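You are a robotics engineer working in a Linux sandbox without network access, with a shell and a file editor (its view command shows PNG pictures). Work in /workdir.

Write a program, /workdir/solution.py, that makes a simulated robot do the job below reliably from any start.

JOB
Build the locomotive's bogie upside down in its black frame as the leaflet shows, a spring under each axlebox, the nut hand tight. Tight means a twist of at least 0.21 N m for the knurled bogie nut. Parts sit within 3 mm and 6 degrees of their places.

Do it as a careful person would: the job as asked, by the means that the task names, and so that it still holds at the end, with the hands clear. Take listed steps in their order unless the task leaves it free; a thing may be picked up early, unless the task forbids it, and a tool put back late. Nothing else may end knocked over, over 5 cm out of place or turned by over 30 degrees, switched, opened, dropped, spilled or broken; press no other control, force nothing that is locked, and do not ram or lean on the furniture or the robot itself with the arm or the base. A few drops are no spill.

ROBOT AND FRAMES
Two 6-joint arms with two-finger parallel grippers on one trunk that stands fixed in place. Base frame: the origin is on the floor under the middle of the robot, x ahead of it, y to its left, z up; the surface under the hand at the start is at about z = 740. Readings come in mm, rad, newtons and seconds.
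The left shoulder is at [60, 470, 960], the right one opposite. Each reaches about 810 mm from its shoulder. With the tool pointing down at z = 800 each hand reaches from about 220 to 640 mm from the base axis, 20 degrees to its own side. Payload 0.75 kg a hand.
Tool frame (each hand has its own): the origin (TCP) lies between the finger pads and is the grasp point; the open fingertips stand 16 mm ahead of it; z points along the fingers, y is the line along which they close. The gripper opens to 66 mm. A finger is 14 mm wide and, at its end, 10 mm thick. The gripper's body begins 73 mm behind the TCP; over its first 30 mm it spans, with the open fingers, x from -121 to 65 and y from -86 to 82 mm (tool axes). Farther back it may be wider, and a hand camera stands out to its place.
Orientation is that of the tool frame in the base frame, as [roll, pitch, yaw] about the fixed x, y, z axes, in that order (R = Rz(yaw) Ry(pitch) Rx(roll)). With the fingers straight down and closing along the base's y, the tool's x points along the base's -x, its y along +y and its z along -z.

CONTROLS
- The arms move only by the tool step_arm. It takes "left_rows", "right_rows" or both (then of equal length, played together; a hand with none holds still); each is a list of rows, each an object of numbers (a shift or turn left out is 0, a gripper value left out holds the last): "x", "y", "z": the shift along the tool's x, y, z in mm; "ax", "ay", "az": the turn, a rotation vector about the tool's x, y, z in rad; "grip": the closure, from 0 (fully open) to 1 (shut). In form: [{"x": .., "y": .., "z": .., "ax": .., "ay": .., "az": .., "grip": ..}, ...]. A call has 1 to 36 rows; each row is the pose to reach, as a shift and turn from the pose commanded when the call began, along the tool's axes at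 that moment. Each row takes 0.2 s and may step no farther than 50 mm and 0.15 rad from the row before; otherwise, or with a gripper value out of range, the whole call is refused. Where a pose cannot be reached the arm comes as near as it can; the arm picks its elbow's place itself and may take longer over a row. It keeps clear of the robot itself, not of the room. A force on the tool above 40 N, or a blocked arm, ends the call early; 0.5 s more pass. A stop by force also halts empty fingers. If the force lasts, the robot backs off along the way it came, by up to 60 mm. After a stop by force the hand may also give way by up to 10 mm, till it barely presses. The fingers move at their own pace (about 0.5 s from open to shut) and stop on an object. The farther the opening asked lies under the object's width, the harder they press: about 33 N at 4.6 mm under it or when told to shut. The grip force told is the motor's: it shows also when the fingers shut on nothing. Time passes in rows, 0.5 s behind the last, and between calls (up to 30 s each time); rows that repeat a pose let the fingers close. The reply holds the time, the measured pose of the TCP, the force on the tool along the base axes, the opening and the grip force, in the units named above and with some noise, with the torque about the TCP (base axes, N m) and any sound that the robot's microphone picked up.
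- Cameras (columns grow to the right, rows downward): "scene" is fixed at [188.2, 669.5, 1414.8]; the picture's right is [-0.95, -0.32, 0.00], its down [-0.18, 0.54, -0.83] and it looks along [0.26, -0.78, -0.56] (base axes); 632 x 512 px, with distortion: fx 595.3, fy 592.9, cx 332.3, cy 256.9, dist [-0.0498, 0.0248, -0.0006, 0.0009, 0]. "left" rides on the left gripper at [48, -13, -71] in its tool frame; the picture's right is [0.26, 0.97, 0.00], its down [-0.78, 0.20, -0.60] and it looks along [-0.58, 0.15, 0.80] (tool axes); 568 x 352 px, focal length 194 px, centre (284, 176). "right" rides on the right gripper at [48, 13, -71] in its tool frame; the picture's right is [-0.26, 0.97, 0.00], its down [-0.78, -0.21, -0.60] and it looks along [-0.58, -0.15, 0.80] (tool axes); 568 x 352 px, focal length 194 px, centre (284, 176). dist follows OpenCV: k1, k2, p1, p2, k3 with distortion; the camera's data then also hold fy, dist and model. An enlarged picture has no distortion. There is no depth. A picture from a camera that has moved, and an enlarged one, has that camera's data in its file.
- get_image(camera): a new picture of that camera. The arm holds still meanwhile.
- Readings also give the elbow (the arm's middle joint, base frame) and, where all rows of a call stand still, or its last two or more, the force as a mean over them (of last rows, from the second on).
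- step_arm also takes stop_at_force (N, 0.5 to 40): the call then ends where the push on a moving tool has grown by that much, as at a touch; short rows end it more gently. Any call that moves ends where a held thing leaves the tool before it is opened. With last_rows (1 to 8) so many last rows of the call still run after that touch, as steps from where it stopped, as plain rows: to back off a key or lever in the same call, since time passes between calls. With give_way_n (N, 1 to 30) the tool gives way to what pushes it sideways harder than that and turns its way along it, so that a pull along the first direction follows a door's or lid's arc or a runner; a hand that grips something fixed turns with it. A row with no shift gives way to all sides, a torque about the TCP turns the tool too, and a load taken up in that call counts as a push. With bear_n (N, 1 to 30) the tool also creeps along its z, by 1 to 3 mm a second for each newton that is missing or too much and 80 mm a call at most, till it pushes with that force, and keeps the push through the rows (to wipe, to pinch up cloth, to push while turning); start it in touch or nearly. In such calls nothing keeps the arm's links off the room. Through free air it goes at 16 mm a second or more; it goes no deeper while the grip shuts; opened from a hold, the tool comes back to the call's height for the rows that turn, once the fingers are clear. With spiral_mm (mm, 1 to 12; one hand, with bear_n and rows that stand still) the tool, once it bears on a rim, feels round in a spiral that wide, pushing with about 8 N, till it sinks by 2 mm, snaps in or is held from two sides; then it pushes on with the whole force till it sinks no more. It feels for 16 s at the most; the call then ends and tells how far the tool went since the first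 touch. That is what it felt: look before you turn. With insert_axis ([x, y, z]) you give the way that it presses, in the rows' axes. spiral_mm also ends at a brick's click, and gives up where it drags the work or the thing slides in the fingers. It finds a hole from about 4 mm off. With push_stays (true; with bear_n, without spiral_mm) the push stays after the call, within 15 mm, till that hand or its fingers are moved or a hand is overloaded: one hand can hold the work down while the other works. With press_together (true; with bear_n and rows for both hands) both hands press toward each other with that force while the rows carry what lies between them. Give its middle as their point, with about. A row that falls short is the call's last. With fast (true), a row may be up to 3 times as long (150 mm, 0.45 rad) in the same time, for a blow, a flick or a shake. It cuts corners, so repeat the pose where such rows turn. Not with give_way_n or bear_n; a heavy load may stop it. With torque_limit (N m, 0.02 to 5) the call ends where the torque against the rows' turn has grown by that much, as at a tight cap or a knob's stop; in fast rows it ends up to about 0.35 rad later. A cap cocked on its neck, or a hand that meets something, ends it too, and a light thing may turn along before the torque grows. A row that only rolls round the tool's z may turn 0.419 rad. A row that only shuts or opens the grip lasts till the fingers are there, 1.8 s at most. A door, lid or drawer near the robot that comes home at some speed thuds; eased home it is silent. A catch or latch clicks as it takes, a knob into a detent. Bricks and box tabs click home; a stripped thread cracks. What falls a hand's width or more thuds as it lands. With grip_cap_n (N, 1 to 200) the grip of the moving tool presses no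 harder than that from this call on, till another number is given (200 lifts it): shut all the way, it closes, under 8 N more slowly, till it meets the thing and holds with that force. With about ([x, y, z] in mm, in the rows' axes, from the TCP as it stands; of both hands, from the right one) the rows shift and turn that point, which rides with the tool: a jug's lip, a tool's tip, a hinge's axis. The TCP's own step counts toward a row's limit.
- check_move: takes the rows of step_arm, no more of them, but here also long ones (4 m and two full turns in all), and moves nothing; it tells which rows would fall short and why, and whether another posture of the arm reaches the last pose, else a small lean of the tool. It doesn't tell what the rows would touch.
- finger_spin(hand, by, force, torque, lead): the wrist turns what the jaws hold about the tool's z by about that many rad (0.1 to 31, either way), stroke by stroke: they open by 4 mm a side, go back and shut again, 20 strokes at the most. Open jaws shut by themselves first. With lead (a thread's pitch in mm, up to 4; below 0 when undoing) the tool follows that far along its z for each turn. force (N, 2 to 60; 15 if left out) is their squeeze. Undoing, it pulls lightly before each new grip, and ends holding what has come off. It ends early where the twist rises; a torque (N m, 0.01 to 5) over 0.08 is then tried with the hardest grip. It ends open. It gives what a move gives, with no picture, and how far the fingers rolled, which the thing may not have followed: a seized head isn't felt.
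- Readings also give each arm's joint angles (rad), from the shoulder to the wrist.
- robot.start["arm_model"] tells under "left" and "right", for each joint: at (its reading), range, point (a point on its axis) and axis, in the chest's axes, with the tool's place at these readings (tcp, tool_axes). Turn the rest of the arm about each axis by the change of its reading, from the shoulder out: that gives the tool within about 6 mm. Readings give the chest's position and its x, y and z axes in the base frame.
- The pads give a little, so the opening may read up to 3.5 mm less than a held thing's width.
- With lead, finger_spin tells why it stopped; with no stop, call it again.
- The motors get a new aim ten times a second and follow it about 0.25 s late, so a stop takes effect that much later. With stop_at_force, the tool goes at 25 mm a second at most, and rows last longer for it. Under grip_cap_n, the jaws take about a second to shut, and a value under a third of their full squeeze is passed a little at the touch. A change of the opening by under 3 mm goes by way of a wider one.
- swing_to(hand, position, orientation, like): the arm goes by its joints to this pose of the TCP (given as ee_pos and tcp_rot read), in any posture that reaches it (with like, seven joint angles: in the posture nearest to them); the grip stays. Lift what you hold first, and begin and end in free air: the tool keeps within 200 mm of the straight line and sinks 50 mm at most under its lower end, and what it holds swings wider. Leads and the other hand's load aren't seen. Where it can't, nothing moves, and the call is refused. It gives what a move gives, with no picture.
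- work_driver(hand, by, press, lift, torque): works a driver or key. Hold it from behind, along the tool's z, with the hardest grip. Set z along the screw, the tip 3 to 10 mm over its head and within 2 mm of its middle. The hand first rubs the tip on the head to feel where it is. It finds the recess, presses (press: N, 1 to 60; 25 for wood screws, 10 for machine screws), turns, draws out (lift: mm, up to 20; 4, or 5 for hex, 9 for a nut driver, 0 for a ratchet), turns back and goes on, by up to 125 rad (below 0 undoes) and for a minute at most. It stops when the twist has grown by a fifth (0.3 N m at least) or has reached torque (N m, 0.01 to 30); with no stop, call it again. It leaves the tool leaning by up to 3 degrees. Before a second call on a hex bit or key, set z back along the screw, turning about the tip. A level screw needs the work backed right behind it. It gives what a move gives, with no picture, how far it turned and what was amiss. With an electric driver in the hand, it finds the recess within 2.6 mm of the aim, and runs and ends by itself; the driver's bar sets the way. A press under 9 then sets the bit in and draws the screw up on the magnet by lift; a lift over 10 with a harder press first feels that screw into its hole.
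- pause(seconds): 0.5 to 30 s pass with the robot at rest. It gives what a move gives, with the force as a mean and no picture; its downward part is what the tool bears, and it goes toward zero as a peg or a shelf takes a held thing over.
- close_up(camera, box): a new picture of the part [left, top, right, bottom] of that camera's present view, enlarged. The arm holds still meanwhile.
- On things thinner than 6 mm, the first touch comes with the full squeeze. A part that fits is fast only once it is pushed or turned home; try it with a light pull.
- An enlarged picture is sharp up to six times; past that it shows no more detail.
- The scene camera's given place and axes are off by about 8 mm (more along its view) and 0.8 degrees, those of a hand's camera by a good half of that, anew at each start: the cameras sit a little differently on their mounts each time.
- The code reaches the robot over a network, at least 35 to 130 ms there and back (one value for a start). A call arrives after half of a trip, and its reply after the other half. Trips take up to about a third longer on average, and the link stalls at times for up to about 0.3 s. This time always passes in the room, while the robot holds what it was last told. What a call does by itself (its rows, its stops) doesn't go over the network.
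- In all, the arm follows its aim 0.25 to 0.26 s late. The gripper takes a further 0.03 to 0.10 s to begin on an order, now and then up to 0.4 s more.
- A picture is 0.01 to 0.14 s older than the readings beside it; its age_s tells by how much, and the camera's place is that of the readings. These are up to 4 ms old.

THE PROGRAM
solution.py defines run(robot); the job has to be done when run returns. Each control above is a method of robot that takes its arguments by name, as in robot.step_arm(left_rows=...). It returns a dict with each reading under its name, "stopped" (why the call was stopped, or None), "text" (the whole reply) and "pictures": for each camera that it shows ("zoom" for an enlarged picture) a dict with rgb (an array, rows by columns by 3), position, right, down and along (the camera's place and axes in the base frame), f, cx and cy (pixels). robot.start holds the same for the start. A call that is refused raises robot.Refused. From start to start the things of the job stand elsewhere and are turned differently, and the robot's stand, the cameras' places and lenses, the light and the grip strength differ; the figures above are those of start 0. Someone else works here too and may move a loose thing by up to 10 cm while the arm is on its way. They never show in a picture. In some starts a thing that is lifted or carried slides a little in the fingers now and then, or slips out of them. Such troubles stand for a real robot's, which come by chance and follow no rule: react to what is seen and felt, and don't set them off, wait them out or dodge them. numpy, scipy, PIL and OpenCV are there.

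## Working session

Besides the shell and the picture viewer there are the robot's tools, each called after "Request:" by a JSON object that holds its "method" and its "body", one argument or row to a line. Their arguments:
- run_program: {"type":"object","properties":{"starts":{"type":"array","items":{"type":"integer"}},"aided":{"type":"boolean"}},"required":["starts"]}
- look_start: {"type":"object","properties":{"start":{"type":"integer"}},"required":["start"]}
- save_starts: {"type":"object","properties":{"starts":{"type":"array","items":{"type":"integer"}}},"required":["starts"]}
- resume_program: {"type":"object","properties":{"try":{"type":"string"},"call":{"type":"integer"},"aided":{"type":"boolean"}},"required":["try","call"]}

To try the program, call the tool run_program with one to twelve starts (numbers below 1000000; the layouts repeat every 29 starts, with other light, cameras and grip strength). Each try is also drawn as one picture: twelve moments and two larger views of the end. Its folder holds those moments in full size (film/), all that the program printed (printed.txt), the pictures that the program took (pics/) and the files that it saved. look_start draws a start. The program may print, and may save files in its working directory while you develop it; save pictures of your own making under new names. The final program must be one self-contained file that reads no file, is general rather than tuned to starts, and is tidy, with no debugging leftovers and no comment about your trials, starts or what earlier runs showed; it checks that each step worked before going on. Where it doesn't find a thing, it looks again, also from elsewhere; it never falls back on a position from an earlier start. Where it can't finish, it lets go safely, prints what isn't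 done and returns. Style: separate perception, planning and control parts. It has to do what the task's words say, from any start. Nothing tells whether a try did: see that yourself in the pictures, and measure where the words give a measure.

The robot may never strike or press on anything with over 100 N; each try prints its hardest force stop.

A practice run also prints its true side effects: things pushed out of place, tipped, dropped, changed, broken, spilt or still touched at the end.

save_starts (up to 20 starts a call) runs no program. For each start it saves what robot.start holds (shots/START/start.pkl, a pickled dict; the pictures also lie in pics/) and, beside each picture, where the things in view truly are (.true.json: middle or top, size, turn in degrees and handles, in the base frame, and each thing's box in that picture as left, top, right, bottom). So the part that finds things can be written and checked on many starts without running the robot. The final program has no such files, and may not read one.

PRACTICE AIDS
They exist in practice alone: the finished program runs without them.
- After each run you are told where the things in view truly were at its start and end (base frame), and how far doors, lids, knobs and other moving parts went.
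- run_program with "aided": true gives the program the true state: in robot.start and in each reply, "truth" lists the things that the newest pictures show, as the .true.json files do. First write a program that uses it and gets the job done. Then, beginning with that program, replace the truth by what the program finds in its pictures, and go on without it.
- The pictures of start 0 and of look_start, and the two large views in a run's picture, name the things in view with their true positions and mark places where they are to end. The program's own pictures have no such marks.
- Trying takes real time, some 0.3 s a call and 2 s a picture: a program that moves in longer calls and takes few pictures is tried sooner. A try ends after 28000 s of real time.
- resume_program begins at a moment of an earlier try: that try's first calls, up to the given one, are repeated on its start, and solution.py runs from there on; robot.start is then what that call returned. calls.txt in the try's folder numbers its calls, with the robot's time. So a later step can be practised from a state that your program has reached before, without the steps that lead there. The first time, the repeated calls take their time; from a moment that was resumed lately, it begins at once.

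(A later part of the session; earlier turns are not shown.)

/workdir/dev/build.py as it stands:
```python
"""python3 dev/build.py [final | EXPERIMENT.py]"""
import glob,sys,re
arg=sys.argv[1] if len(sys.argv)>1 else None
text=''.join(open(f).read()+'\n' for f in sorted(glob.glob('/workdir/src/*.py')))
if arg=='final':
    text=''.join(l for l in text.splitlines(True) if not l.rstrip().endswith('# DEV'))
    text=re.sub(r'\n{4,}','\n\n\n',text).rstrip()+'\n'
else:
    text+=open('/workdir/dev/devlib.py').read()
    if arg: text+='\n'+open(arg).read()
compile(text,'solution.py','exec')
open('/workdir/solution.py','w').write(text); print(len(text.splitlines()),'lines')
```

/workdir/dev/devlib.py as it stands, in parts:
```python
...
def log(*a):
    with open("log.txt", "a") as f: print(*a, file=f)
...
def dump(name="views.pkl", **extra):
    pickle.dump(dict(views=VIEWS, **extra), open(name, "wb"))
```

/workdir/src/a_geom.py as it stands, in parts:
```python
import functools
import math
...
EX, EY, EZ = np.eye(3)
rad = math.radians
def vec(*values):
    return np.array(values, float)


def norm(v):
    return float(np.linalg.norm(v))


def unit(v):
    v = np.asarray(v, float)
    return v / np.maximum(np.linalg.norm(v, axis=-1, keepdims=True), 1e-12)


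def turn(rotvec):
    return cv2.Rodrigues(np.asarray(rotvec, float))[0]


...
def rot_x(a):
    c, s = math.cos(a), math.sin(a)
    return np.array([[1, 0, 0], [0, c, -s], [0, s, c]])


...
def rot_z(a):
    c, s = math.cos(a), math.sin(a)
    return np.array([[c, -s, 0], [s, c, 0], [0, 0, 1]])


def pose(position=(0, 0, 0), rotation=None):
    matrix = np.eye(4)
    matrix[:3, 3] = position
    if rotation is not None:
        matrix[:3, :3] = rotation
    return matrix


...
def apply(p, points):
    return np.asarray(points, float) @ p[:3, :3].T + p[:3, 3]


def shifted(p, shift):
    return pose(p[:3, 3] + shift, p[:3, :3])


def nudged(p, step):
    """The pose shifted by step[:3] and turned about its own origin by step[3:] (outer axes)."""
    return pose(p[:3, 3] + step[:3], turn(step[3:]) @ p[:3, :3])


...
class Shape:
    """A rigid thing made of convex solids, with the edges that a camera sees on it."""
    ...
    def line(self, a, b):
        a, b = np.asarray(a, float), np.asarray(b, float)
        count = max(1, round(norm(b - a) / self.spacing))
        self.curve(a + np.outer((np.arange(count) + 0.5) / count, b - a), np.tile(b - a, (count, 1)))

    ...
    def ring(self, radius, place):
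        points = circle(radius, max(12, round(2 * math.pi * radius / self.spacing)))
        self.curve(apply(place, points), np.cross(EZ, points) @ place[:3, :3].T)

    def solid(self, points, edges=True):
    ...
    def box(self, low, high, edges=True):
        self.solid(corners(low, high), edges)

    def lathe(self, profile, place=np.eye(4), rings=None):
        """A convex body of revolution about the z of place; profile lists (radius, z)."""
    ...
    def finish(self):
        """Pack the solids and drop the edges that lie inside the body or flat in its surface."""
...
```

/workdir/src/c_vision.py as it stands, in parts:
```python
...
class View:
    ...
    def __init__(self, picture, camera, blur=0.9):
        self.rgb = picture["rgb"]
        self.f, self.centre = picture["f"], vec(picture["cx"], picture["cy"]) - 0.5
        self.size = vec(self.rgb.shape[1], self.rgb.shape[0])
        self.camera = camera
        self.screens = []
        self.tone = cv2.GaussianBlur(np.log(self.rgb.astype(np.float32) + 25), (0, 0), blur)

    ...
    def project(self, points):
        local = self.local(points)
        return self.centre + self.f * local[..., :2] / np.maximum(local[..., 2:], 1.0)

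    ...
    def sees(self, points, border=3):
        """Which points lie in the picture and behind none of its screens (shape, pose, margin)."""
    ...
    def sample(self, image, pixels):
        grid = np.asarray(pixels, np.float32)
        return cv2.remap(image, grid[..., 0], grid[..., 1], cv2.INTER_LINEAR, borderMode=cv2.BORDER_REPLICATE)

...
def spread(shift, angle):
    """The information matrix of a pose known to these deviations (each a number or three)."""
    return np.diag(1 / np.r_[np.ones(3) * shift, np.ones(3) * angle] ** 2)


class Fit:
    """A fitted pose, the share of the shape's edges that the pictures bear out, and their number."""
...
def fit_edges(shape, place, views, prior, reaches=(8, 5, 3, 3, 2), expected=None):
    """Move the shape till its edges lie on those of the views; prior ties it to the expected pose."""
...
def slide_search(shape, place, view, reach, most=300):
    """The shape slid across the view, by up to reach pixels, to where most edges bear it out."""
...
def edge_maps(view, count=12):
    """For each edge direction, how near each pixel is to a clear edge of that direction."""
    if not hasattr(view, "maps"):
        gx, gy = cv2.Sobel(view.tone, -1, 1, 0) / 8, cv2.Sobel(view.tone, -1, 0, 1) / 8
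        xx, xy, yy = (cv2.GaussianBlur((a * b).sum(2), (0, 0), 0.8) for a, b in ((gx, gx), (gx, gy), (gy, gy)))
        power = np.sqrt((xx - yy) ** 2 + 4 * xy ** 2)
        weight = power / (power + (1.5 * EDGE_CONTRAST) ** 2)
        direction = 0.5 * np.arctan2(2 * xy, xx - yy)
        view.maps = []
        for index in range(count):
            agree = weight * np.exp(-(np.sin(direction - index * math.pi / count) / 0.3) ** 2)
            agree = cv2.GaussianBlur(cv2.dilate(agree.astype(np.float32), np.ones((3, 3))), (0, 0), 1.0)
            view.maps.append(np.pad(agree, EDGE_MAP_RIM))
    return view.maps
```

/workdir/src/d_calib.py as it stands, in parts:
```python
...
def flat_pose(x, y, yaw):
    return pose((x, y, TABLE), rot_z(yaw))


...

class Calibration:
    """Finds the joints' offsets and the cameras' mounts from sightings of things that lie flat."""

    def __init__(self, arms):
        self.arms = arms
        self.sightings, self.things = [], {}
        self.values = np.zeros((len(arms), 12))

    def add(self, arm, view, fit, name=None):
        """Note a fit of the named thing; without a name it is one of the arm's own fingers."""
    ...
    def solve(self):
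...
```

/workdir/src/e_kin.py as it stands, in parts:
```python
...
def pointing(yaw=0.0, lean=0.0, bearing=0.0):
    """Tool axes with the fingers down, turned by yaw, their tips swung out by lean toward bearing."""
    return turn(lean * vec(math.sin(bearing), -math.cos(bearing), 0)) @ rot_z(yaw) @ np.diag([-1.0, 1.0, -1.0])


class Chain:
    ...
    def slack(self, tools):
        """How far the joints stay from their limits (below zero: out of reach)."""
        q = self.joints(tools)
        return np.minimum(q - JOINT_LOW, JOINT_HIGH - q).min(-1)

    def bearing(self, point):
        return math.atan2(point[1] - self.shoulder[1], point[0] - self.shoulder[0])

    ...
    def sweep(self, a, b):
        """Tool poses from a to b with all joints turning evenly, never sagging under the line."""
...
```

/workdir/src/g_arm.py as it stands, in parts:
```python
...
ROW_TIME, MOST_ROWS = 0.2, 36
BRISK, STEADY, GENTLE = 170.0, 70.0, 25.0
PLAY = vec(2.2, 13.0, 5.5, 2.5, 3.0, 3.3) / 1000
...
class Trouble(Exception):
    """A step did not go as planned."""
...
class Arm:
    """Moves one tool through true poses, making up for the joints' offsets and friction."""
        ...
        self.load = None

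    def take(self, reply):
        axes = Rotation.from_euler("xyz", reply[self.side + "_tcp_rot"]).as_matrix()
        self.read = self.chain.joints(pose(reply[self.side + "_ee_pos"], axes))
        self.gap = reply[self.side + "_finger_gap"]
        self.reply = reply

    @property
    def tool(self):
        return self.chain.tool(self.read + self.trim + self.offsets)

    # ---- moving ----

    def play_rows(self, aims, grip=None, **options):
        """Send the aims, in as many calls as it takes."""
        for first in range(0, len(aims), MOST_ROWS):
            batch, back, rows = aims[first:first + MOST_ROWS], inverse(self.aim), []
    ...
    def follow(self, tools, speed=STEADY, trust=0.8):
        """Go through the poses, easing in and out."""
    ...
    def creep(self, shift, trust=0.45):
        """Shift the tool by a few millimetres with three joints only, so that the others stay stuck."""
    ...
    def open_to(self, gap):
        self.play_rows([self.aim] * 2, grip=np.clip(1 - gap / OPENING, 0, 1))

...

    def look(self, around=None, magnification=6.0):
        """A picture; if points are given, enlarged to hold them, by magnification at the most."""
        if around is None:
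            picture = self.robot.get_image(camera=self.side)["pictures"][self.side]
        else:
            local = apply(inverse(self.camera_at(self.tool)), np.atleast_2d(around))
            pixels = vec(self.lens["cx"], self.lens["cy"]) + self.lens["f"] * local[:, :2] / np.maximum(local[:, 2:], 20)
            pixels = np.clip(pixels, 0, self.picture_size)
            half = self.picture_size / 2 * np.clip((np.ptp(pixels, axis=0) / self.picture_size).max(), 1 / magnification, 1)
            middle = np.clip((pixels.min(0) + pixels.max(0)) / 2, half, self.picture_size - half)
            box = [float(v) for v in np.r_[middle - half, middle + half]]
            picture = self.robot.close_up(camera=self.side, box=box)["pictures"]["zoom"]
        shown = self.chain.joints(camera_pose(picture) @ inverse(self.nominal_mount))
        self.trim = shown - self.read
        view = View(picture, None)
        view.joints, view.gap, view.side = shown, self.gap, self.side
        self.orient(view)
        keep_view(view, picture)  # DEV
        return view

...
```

View /tmp/a.png

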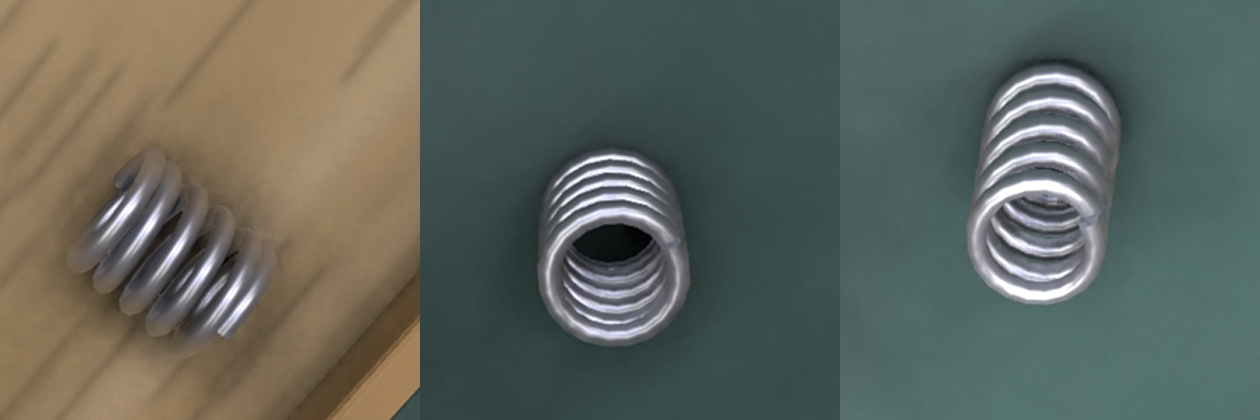

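```bash
cd /workdir; cat > src/b_shapes.py <<'E'

# ======================================================================================
# The things of the job and the hand, as shapes
# ======================================================================================

TABLE = 740.0
BOARD_HALF, MAT_HALF, BOARD_HEIGHT = vec(135.0, 180.0), vec(130.0, 175.0), 10.0
KEEP_PLATE_REST, WASHER_REST = vec(38, -95, 24), vec(-100, -90, 20)
PLATE_TOP, SLOT_FLOOR, STUD_TOP = 52.0, 14.0, 78.0
SLOTS = [(x, y) for x in (60.0, -60.0) for y in (30.0, -30.0)]
TIP, PAD_X = 16.0, 3.8


def board_shape():
    """The parts board; only the rim of its green mat counts as an edge."""
    shape = Shape(3.0)
    shape.box((*-BOARD_HALF, 0), (*BOARD_HALF, BOARD_HEIGHT), edges=False)
    mat = [(x * MAT_HALF[0], y * MAT_HALF[1], BOARD_HEIGHT) for x, y in ((1, 1), (-1, 1), (-1, -1), (1, -1))]
    for a, b in zip(mat, mat[1:] + mat[:1]):
        shape.line(a, b)
    return shape.finish()


def fixtures_shape():
    """The wooden stands, rails and pegs on the board."""
    shape = Shape(3.0)
    for side in (1, -1):
        shape.box((18, -103 + 30 * side, 10), (78, -87 + 30 * side, 20))
        for y in (20, 125):
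            shape.box((53 + 30 * side, y - 12, 10), (63 + 30 * side, y + 12, 46))
            for prong in (1, -1):
                shape.box((53 + 30 * side, y + 5.7 * prong, 46), (63 + 30 * side, y + 12 * prong, 53))
    for y in (-35, 25, 85, 145):
        shape.lathe([(3.6, 10), (3.6, 16)], pose((-100, y, 0)))
    shape.lathe([(7, 10), (7, 18)], pose((*WASHER_REST[:2], 0)))
    shape.lathe([(3.5, 18), (3.5, 24)], pose((*WASHER_REST[:2], 0)))
    return shape.finish()


def frame_shape():
    shape, top, floor = Shape(1.5), PLATE_TOP - 0.3, SLOT_FLOOR - 0.3
    for side in (1, -1):
        inner, outer = 24.05 * side, 35.85 * side
        shape.box((-91.6, inner, 0.4), (91.6, outer, floor))
        shape.box((-48.4, inner, floor), (48.4, outer, top))
        shape.box((84.2 * side, -24.05, 0.4), (91.6 * side, 24.05, 16.7))
        shape.lathe([(2.6, top), (2.6, 57), (1.5, 59)], pose((0, 30 * side, 0)), rings=[2])
        for end in (1, -1):
            shape.box((71.6 * end, inner, floor), (91.6 * end, outer, top))
            shape.lathe([(3.7, floor), (3.7, 19), (2.3, 21)], pose((60 * end, 30 * side, 0)), rings=[2])
    shape.box((-21.9, -24.05, 0.4), (21.9, 24.05, 21.4))
    shape.lathe([(4, 21.4), (4, STUD_TOP - 1.5), (2.6, STUD_TOP)], rings=[2])
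    return shape.finish()


def spring_shape():
    shape = Shape(0.5)
    shape.lathe([(5.3, -7), (5.9, -6.2), (5.9, 6.2), (5.3, 7)], rings=[1, 2])
    return shape.finish()


def axlebox_shape():
    shape, wide, inner, groove = Shape(0.7), 9.3, 6.6, 5.35
    arc = [(groove * math.cos(a), 4.9 - groove * math.sin(a)) for a in np.linspace(0, math.pi / 2, 6)]
    for side in (1, -1):
        for (x0, z0), (x1, z1) in zip(arc, arc[1:]):
            shape.solid([(side * x, y, z) for y in (-wide, wide)
                         for x, z in ((x0, z0), (x1, z1), (x0, -10.99), (x1, -10.99))], edges=False)
            for y in (-wide, wide):
                shape.line((side * x0, y, z0), (side * x1, y, z1))
        shape.solid([(side * x, y, z) for y in (-inner, inner) for x, z in
                     ((groove, -11), (8.7, -11), (10.9, -7), (10.9, 10.5), (groove + 1.3, 10.5), (groove, 8))])
        for face in (1, -1):
            shape.solid([(side * x, face * y, z) for x in (groove, 15)
                         for y, z in ((wide, -11), (inner + 1.5, -11), (inner, -7), (inner, 11), (wide, 11))])
        shape.line((-groove, side * wide, -11), (groove, side * wide, -11))
    return shape.finish()


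def wheel_set_shape():
    """The axle lies along z."""
    shape = Shape(2.0)
    shape.lathe([(6.5, -15.6), (6.5, 15.6)])
    for side in (pose(), pose(rotation=rot_x(math.pi))):
        shape.lathe([(5, 16.6), (5, 42)], side, rings=[])
        shape.lathe([(39, 42), (39, 44.1)], side)
        shape.lathe([(36.7, 44.1), (36, 53)], side, rings=[1])
        for z in (42, 53):
            shape.ring(30.6, side @ pose(z * EZ))
    return shape.finish()


def keep_plate_shape():
    shape = Shape(1.5)
    shape.box((-22, -36, -4), (22, 36, 4))
    shape.ring(4.35, pose(4 * EZ))
    for side in (1, -1):
        shape.ring(2.8, pose((0, 30 * side, 4)))
        for end in (1, -1):
            shape.box((22 * end, 24 * side, -4), (88 * end, 36 * side, -0.6))
    return shape.finish()


def washer_shape():
    shape = Shape(0.7)
    shape.lathe([(11.5, -2), (11.5, 2)])
    for z in (-2, 2):
        shape.ring(4.5, pose(z * EZ))
    return shape.finish()


def nut_shape():
    shape = Shape(0.8)
    shape.lathe([(14, -3), (14, 9)])
    shape.lathe([(8.7, -9), (8.7, -3)], rings=[0])
    for z in (-9, 9):
        shape.ring(4.8, pose(z * EZ))
    return shape.finish()


@functools.lru_cache(maxsize=None)
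def fingers(gap):
    """Both fingers in the tool's axes; the edges are those that stand out against the ground."""
    shape = Shape(0.5)
    blade = ([(x, y, TIP) for x in (-1.18, 8.83) for y in (0, 1.8)]
             + [(x, y, -40) for x in (-21.33, 19.8) for y in (5.67, 27.1)])
    root = [(x, y, z) for y in (6.5, 32) for x, z in
            ((-21.3, -40), (19, -38), (27, -47), (28.5, -54), (22, -62), (20, -86), (-27, -86), (-27, -56))]
    edges = [((-0.5, 0, TIP), (8.2, 0, TIP)), ((-1.5, 0.1, 15), (-9.8, 2.43, -8)), ((9, 2.25, 15), (12.75, 10.84, -4))]
    for side in (vec(1, 1, 1), vec(1, -1, 1)):
        for points in (blade, root):
            shape.solid((points + gap / 2 * EY) * side, edges=False)
        for edge in edges:
            shape.line(*(edge + gap / 2 * EY) * side)
    return shape.finish()


BOARD, FIXTURES, FRAME = board_shape(), fixtures_shape(), frame_shape()
E
python3 - <<'E'
s=open('/workdir/src/c_vision.py').read()
s=s.replace('''    @property
    def eye(self):''','''    def showing(self, image, blur=0.9):
        """The same view with the edges of another, single-channel image."""
        view = copy.copy(self)
        view.tone, view.maps = cv2.GaussianBlur(np.dstack([image] * 3).astype(np.float32), (0, 0), blur), None
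        return view

    @property
    def eye(self):''').replace("        self.screens = []\n","        self.screens, self.maps = [], None\n").replace('if not hasattr(view, "maps"):','if view.maps is None:')
open('/workdir/src/c_vision.py','w').write(s)
s=open('/workdir/src/d_calib.py').read()
s=s.replace('''class Calibration:''','''def greenness(view):
    return view.tone[..., 1] - view.tone[..., 0]


def spot_board(view):
    """A first guess of the board's pose: where a mat-sized patch of green lies on the table."""
    cell, rim = 5.0, 20.0
    x, y = np.meshgrid(np.arange(50, 1000, cell), np.arange(-600, 600, cell), indexing="ij")
    ground = np.dstack([x, y, np.full(x.shape, TABLE + BOARD_HEIGHT)])
    green = (greenness(view) > 0.06) & (np.abs(view.tone[..., 2] - view.tone[..., 1]) < 0.17)
    votes = view.sample(np.where(green, 1, -0.7).astype(np.float32), view.project(ground))
    votes *= view.sees(ground.reshape(-1, 3)).reshape(x.shape)
    u, v = np.meshgrid(*[np.arange(-250, 251, cell)] * 2, indexing="ij")
    guesses = []
    for yaw in np.radians(np.arange(-90, 90, 6)):
        outside = (np.abs(np.dstack([u, v]) @ rot_z(yaw)[:2, :2]) - MAT_HALF).max(2)
        pattern = np.where(outside < 0, 1, np.where(outside < rim, -1.5, 0)).astype(np.float32)
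        match = cv2.filter2D(votes, -1, pattern, borderType=cv2.BORDER_CONSTANT) / (outside < 0).sum()
        best = np.unravel_index(match.argmax(), match.shape)
        guesses.append(Fit(flat_pose(x[best], y[best], yaw), float(match[best]), 0))
    return max(guesses, key=lambda guess: guess.score)


def fit_board(view, guess, rough):
    view = view.showing(greenness(view), 0.3)
    if not rough:
        return fit_edges(BOARD, guess, [view], spread(20, 0.1), (4, 3, 2, 2))
    starts = [slide_search(BOARD, nudged(guess, np.r_[0, 0, 0, tilt]), view, 25).pose
              for tilt in (0 * EX, 0.07 * EX, -0.07 * EX, 0.07 * EY, -0.07 * EY)]
    return max((fit_edges(BOARD, start, [view], spread(30, 0.1), (16, 12, 9, 6, 4, 3, 2, 2)) for start in starts),
               key=lambda fit: fit.score)


def fit_fingers(views):
    shape, tool = fingers(round(views[0].gap)), views[0].tool
    bare = [copy.copy(view) for view in views]
    for view in bare:
        view.screens = []
    fits = [fit_edges(shape, slide_search(shape, tool, view, 70).pose, bare, spread(10, 0.01), (24, 16, 10, 6, 4, 3, 2))
            for view in bare]
    return max(fits, key=lambda fit: fit.score)


class Calibration:''')
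open('/workdir/src/d_calib.py','w').write(s)
s=open('/workdir/src/g_arm.py').read()
s=s.replace('''    def look(self''','''    def facing(self, target, axes, distance, pixel=CLEAR_PIXEL):
        """The tool pose with these axes whose camera has the target at that pixel and distance."""
        ray = unit(vec(pixel[0] - self.lens["cx"], pixel[1] - self.lens["cy"], self.lens["f"]))
        return pose(target - axes @ apply(self.mount, distance * ray), axes)

    def look(self''').replace("BRISK, STEADY","CLEAR_PIXEL = (284, 75)\nBRISK, STEADY",1)
open('/workdir/src/g_arm.py','w').write(s)
E
sed -i 's/^import functools/import copy\nimport functools/' src/a_geom.py
cat > src/h_eyes.py <<'E'

# ======================================================================================
# Control: getting to know the hands and the table
# ======================================================================================

def varied(arm, tools, count):
    """So many of the poses, as unlike in their joints as can be, in an order that is quick to visit."""
    joints = arm.chain.joints(np.array(tools)) * vec(2, 3, 2, 2, 2, 0.8)
    chosen = [int(np.argmin(np.linalg.norm(joints - np.median(joints, 0), axis=1)))]
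    while len(chosen) < min(count, len(tools)):
        chosen.append(int(np.linalg.norm(joints[:, None] - joints[chosen], axis=2).min(1).argmax()))
    return [tools[index] for index in sorted(chosen, key=lambda index: joints[index, 5])]


class Bench:
    """The two arms and what they know of the table."""

    def __init__(self, robot):
        self.robot = robot
        self.left, self.right = Arm(robot, "left"), Arm(robot, "right")
        self.calibration = Calibration([self.left, self.right])
        self.board = None

    def soar(self, arm, goal):
        """Go to a pose high above everything on the table."""
        arm.follow(arm.chain.sweep(arm.tool, goal), BRISK)

    def park(self, arm):
        self.soar(arm, pose((320, arm.chain.shoulder[1], 1020), pointing()))

    def find_board(self, arm):
        side = np.sign(arm.chain.shoulder[1])
        for x, y, z, yaw, lean in ((330, 70, 1040, 0, 15), (330, 180, 1080, -35, 25), (380, 20, 1000, -20, 0)):
            self.soar(arm, pose((x, side * y, z), pointing(side * rad(yaw), rad(lean), side * rad(yaw))))
            view = arm.look()
            guess = spot_board(view)
            fit = fit_board(view, guess.pose, rough=True)
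            log("board", arm.side, guess.score, fit.score, fit.count, fit.pose[:3, 3])  # DEV
            if guess.score > 0.3 and fit.score > 0.5 and fit.count > 170:
                return view, fit
        raise Trouble("the parts board was not found")

    def calibrate(self, arm):
        """Look at the board from many postures, and at the fingertips."""
        calibration = self.calibration
        view, fit = self.find_board(arm)
        calibration.add(arm, view, fit, "board")
        calibration.solve()
        centre = flat_pose(*calibration.things["board"])[:3, 3]
        tools = [arm.facing(centre, pointing(rad(yaw), rad(lean), arm.chain.bearing(centre) + rad(aside)), distance)
                 for yaw in range(0, 360, 30) for lean in (0, 15, 30, 42) for aside in (-35, 0, 35)
                 for distance in (270, 340)]
        tools = [tool for tool in tools if arm.chain.slack(tool) > 0.03 and tool[2, 3] > TABLE + 165
                 and 290 < tool[0, 3] < centre[0] + 40 and abs(arm.chain.joints(tool)[5]) < 2.3]
        seen_fingers = False
        for index, tool in enumerate(varied(arm, tools, 8)):
            self.soar(arm, tool)
            view = arm.look()
            fit = fit_board(view, flat_pose(*calibration.things["board"]), rough=True)
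            log("  view", fit.score, fit.count, view.joints)  # DEV
            if fit.score > 0.5 and fit.count > 120:
                calibration.add(arm, view, fit, "board")
            if index > 1 and not seen_fingers:
                views = [arm.look(apply(arm.tool, (PAD_X, side * 36, 12)), 4) for side in (1, -1)]
                fit = fit_fingers(views)
                log("  fingers", fit.score)  # DEV
                seen_fingers = fit.score > 0.8
                if seen_fingers:
                    calibration.add(arm, views[0], fit)
            misfits = calibration.solve()
        log(misfits, calibration.values * np.r_[[57.3] * 6, 1, 1, 1, [57.3] * 3], calibration.things)  # DEV
        self.board = flat_pose(*calibration.things["board"])
E
cat > /tmp/e.py <<'E'
def run(robot):
    b=Bench(robot); L,R=b.left,b.right; S=[]
    try:
        b.park(R); b.calibrate(L); b.park(L); b.calibrate(R)
        b.soar(L,pose((150,800,1000),pointing(rad(60))))
        sc=robot.start['pictures']['scene']; d=np.array(sc['down']); al=np.array(sc['along']); rt=np.array(sc['right'])
        for a in (0,90,180,270):
            Rr=np.array([rt,np.cross(d,rt),d]).T@rot_z(rad(a)); g=pose((420,-200,900),Rotation.from_matrix(Rr).as_matrix())
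            if R.chain.slack(g)<0: log('skip',a,R.chain.joints(g)); continue
            b.soar(R,g); c=apply(R.tool,(0,0,-85))-sc['position']; u=sc['cx']+sc['f']*c@rt/(c@al); v=sc['cy']+sc['f']*c@d/(c@al)
            S.append((R.tool,robot.close_up(camera='scene',box=[float(x) for x in (u-92,v-75,u+92,v+75)])['pictures']['zoom']))
        # touch tests with the open and half-open fingers
        R.open_to(20)
        for ax,a in ((1,0),(1,25),(1,-25),(1,40),(0,25),(0,-25),(1,0)):
            Rr=pointing()@turn(np.eye(3)[ax]*rad(a)); g=pose((400,-470,800),Rr)
            b.soar(R,shifted(g,EZ*60)); low=(fingers(20).vertices@Rr.T)[:,2].min()
            g=pose((400,-470,TABLE-low),Rr); R.follow(line(R.tool,shifted(g,EZ*12)),STEADY); zs=[]
            for k in range(11):
                z=R.tool[2,3]; t=g[:3,3]-R.tool[:3,3]; t[2]=-2; R.creep(t*[.5,.5,1] if k<3 else t*[0,0,1],trust=0.45 if k<3 else 1); zs.append(R.tool[2,3]-g[2,3])
                if len(zs)>4 and zs[-4]-zs[-1]<0.8: break
            log('touch',ax,a,np.array(zs),R.gap)
            R.follow(line(R.tool,shifted(g,EZ*60)),STEADY)
    finally: dump(S=S,cal=b.calibration.values,things=b.calibration.things)
E
python3 dev/build.py /tmp/e.py
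```

```text
960 lines
```

Request:
{"method": "run_program", "body": {
  "starts": [0],
  "aided": true
}}

```text
start 0: the program crashed; ended at 10 s after 7 calls; force stops 0; side effects: none; picture: runs/014_start0/film.png
truly, at the start (base frame, mm): bogie frame middle [499.0, -334.0, 779.0], turned -14.0 degrees; bogie spring middle [357.0, 21.0, 757.0], turned 173.0 degrees; bronze axlebox middle [377.0, 73.0, 761.0], turned -30.0 degrees; bogie spring middle [283.0, 34.0, 746.0], turned -90.0 degrees; bronze axlebox middle [509.0, -159.0, 751.0], turned 3.0 degrees; bogie spring middle [385.0, 112.0, 757.0], turned -91.0 degrees; bronze axlebox middle [587.0, 23.0, 751.0], turned -115.0 degrees; bogie spring middle [283.0, 67.0, 746.0], turned -90.0 degrees; bronze axlebox middle [413.0, 204.0, 761.0], turned 25.0 degrees; wheel set middle [515.0, 220.0, 783.0], turned 138.0 degrees; wheel set middle [495.0, 64.0, 791.0], turned -90.0 degrees; keep plate middle [475.0, -50.0, 764.0], turned 0.0 degrees; thick washer middle [337.0, -45.0, 760.0], turned -90.0 degrees; knurled bogie nut middle [322.0, -259.0, 749.0], turned 37.0 degrees; bogie parts board middle [437.0, 44.0, 766.0], turned -90.0 degrees; whistle disc middle [459.0, 343.0, 758.0], turned -90.0 degrees
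truly, at the end (base frame, mm): bogie frame middle [499.0, -334.0, 779.0], turned -14.0 degrees; bogie spring middle [357.0, 21.0, 757.0], turned 173.0 degrees; bronze axlebox middle [377.0, 73.0, 761.0], turned -30.0 degrees; bogie spring middle [283.0, 34.0, 746.0], turned -90.0 degrees; bronze axlebox middle [509.0, -159.0, 751.0], turned 3.0 degrees; bogie spring middle [385.0, 112.0, 757.0], turned -91.0 degrees; bronze axlebox middle [587.0, 23.0, 751.0], turned -115.0 degrees; bogie spring middle [283.0, 67.0, 746.0], turned -90.0 degrees; bronze axlebox middle [413.0, 204.0, 761.0], turned 25.0 degrees; wheel set middle [515.0, 220.0, 783.0], turned 138.0 degrees; wheel set middle [495.0, 64.0, 791.0], turned -90.0 degrees; keep plate middle [475.0, -50.0, 764.0], turned 0.0 degrees; thick washer middle [337.0, -45.0, 760.0], turned -90.0 degrees; knurled bogie nut middle [322.0, -259.0, 749.0], turned 37.0 degrees; bogie parts board middle [437.0, 44.0, 766.0], turned -90.0 degrees; green t-shirt middle [457.0, -609.0, 773.0]
Traceback (most recent call last):
  File "solution.py", line 941, in run
    b.park(R); b.calibrate(L); b.park(L); b.calibrate(R)
               ~~~~~~~~~~~^^^
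  File "solution.py", line 899, in calibrate
    view, fit = self.find_board(arm)
                ~~~~~~~~~~~~~~~^^^^^
  File "solution.py", line 894, in find_board
    raise Trouble("the parts board was not found")
<run_path>.Trouble: the parts board was not found
```

```bash
cd /workdir; grep -v '^rows' runs/014*/log.txt | cut -c1-220; tail -5 runs/014*/printed.txt
```

```text
board left 0.5834703545707233 0.0 0 [430.  30. 740.]
board left 0.5677982817051186 0.0 0 [440.  20. 740.]
board left 0.6351320093821043 0.0 0 [430.  25. 740.]
    view, fit = self.find_board(arm)
                ~~~~~~~~~~~~~~~^^^^^
  File "solution.py", line 894, in find_board
    raise Trouble("the parts board was not found")
<run_path>.Trouble: the parts board was not found
```

```bash
cd /workdir && ls && wc -l src/*.py dev/*.py
```

```text
dev
pics
runs
shots
solution.py
src
start0
  209 src/a_geom.py
  138 src/b_shapes.py
  178 src/c_vision.py
  101 src/d_calib.py
   75 src/e_kin.py
  146 src/g_arm.py
   72 src/h_eyes.py
   12 dev/build.py
   10 dev/devlib.py
   58 dev/dv.py
   30 dev/env.py
   46 dev/exp_base.py
   14 dev/kin.py
   22 dev/m_frame.py
   39 dev/m_parts.py
   17 dev/plot.py
   21 dev/sheet.py
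   11 dev/truth.py
 1199 total
```

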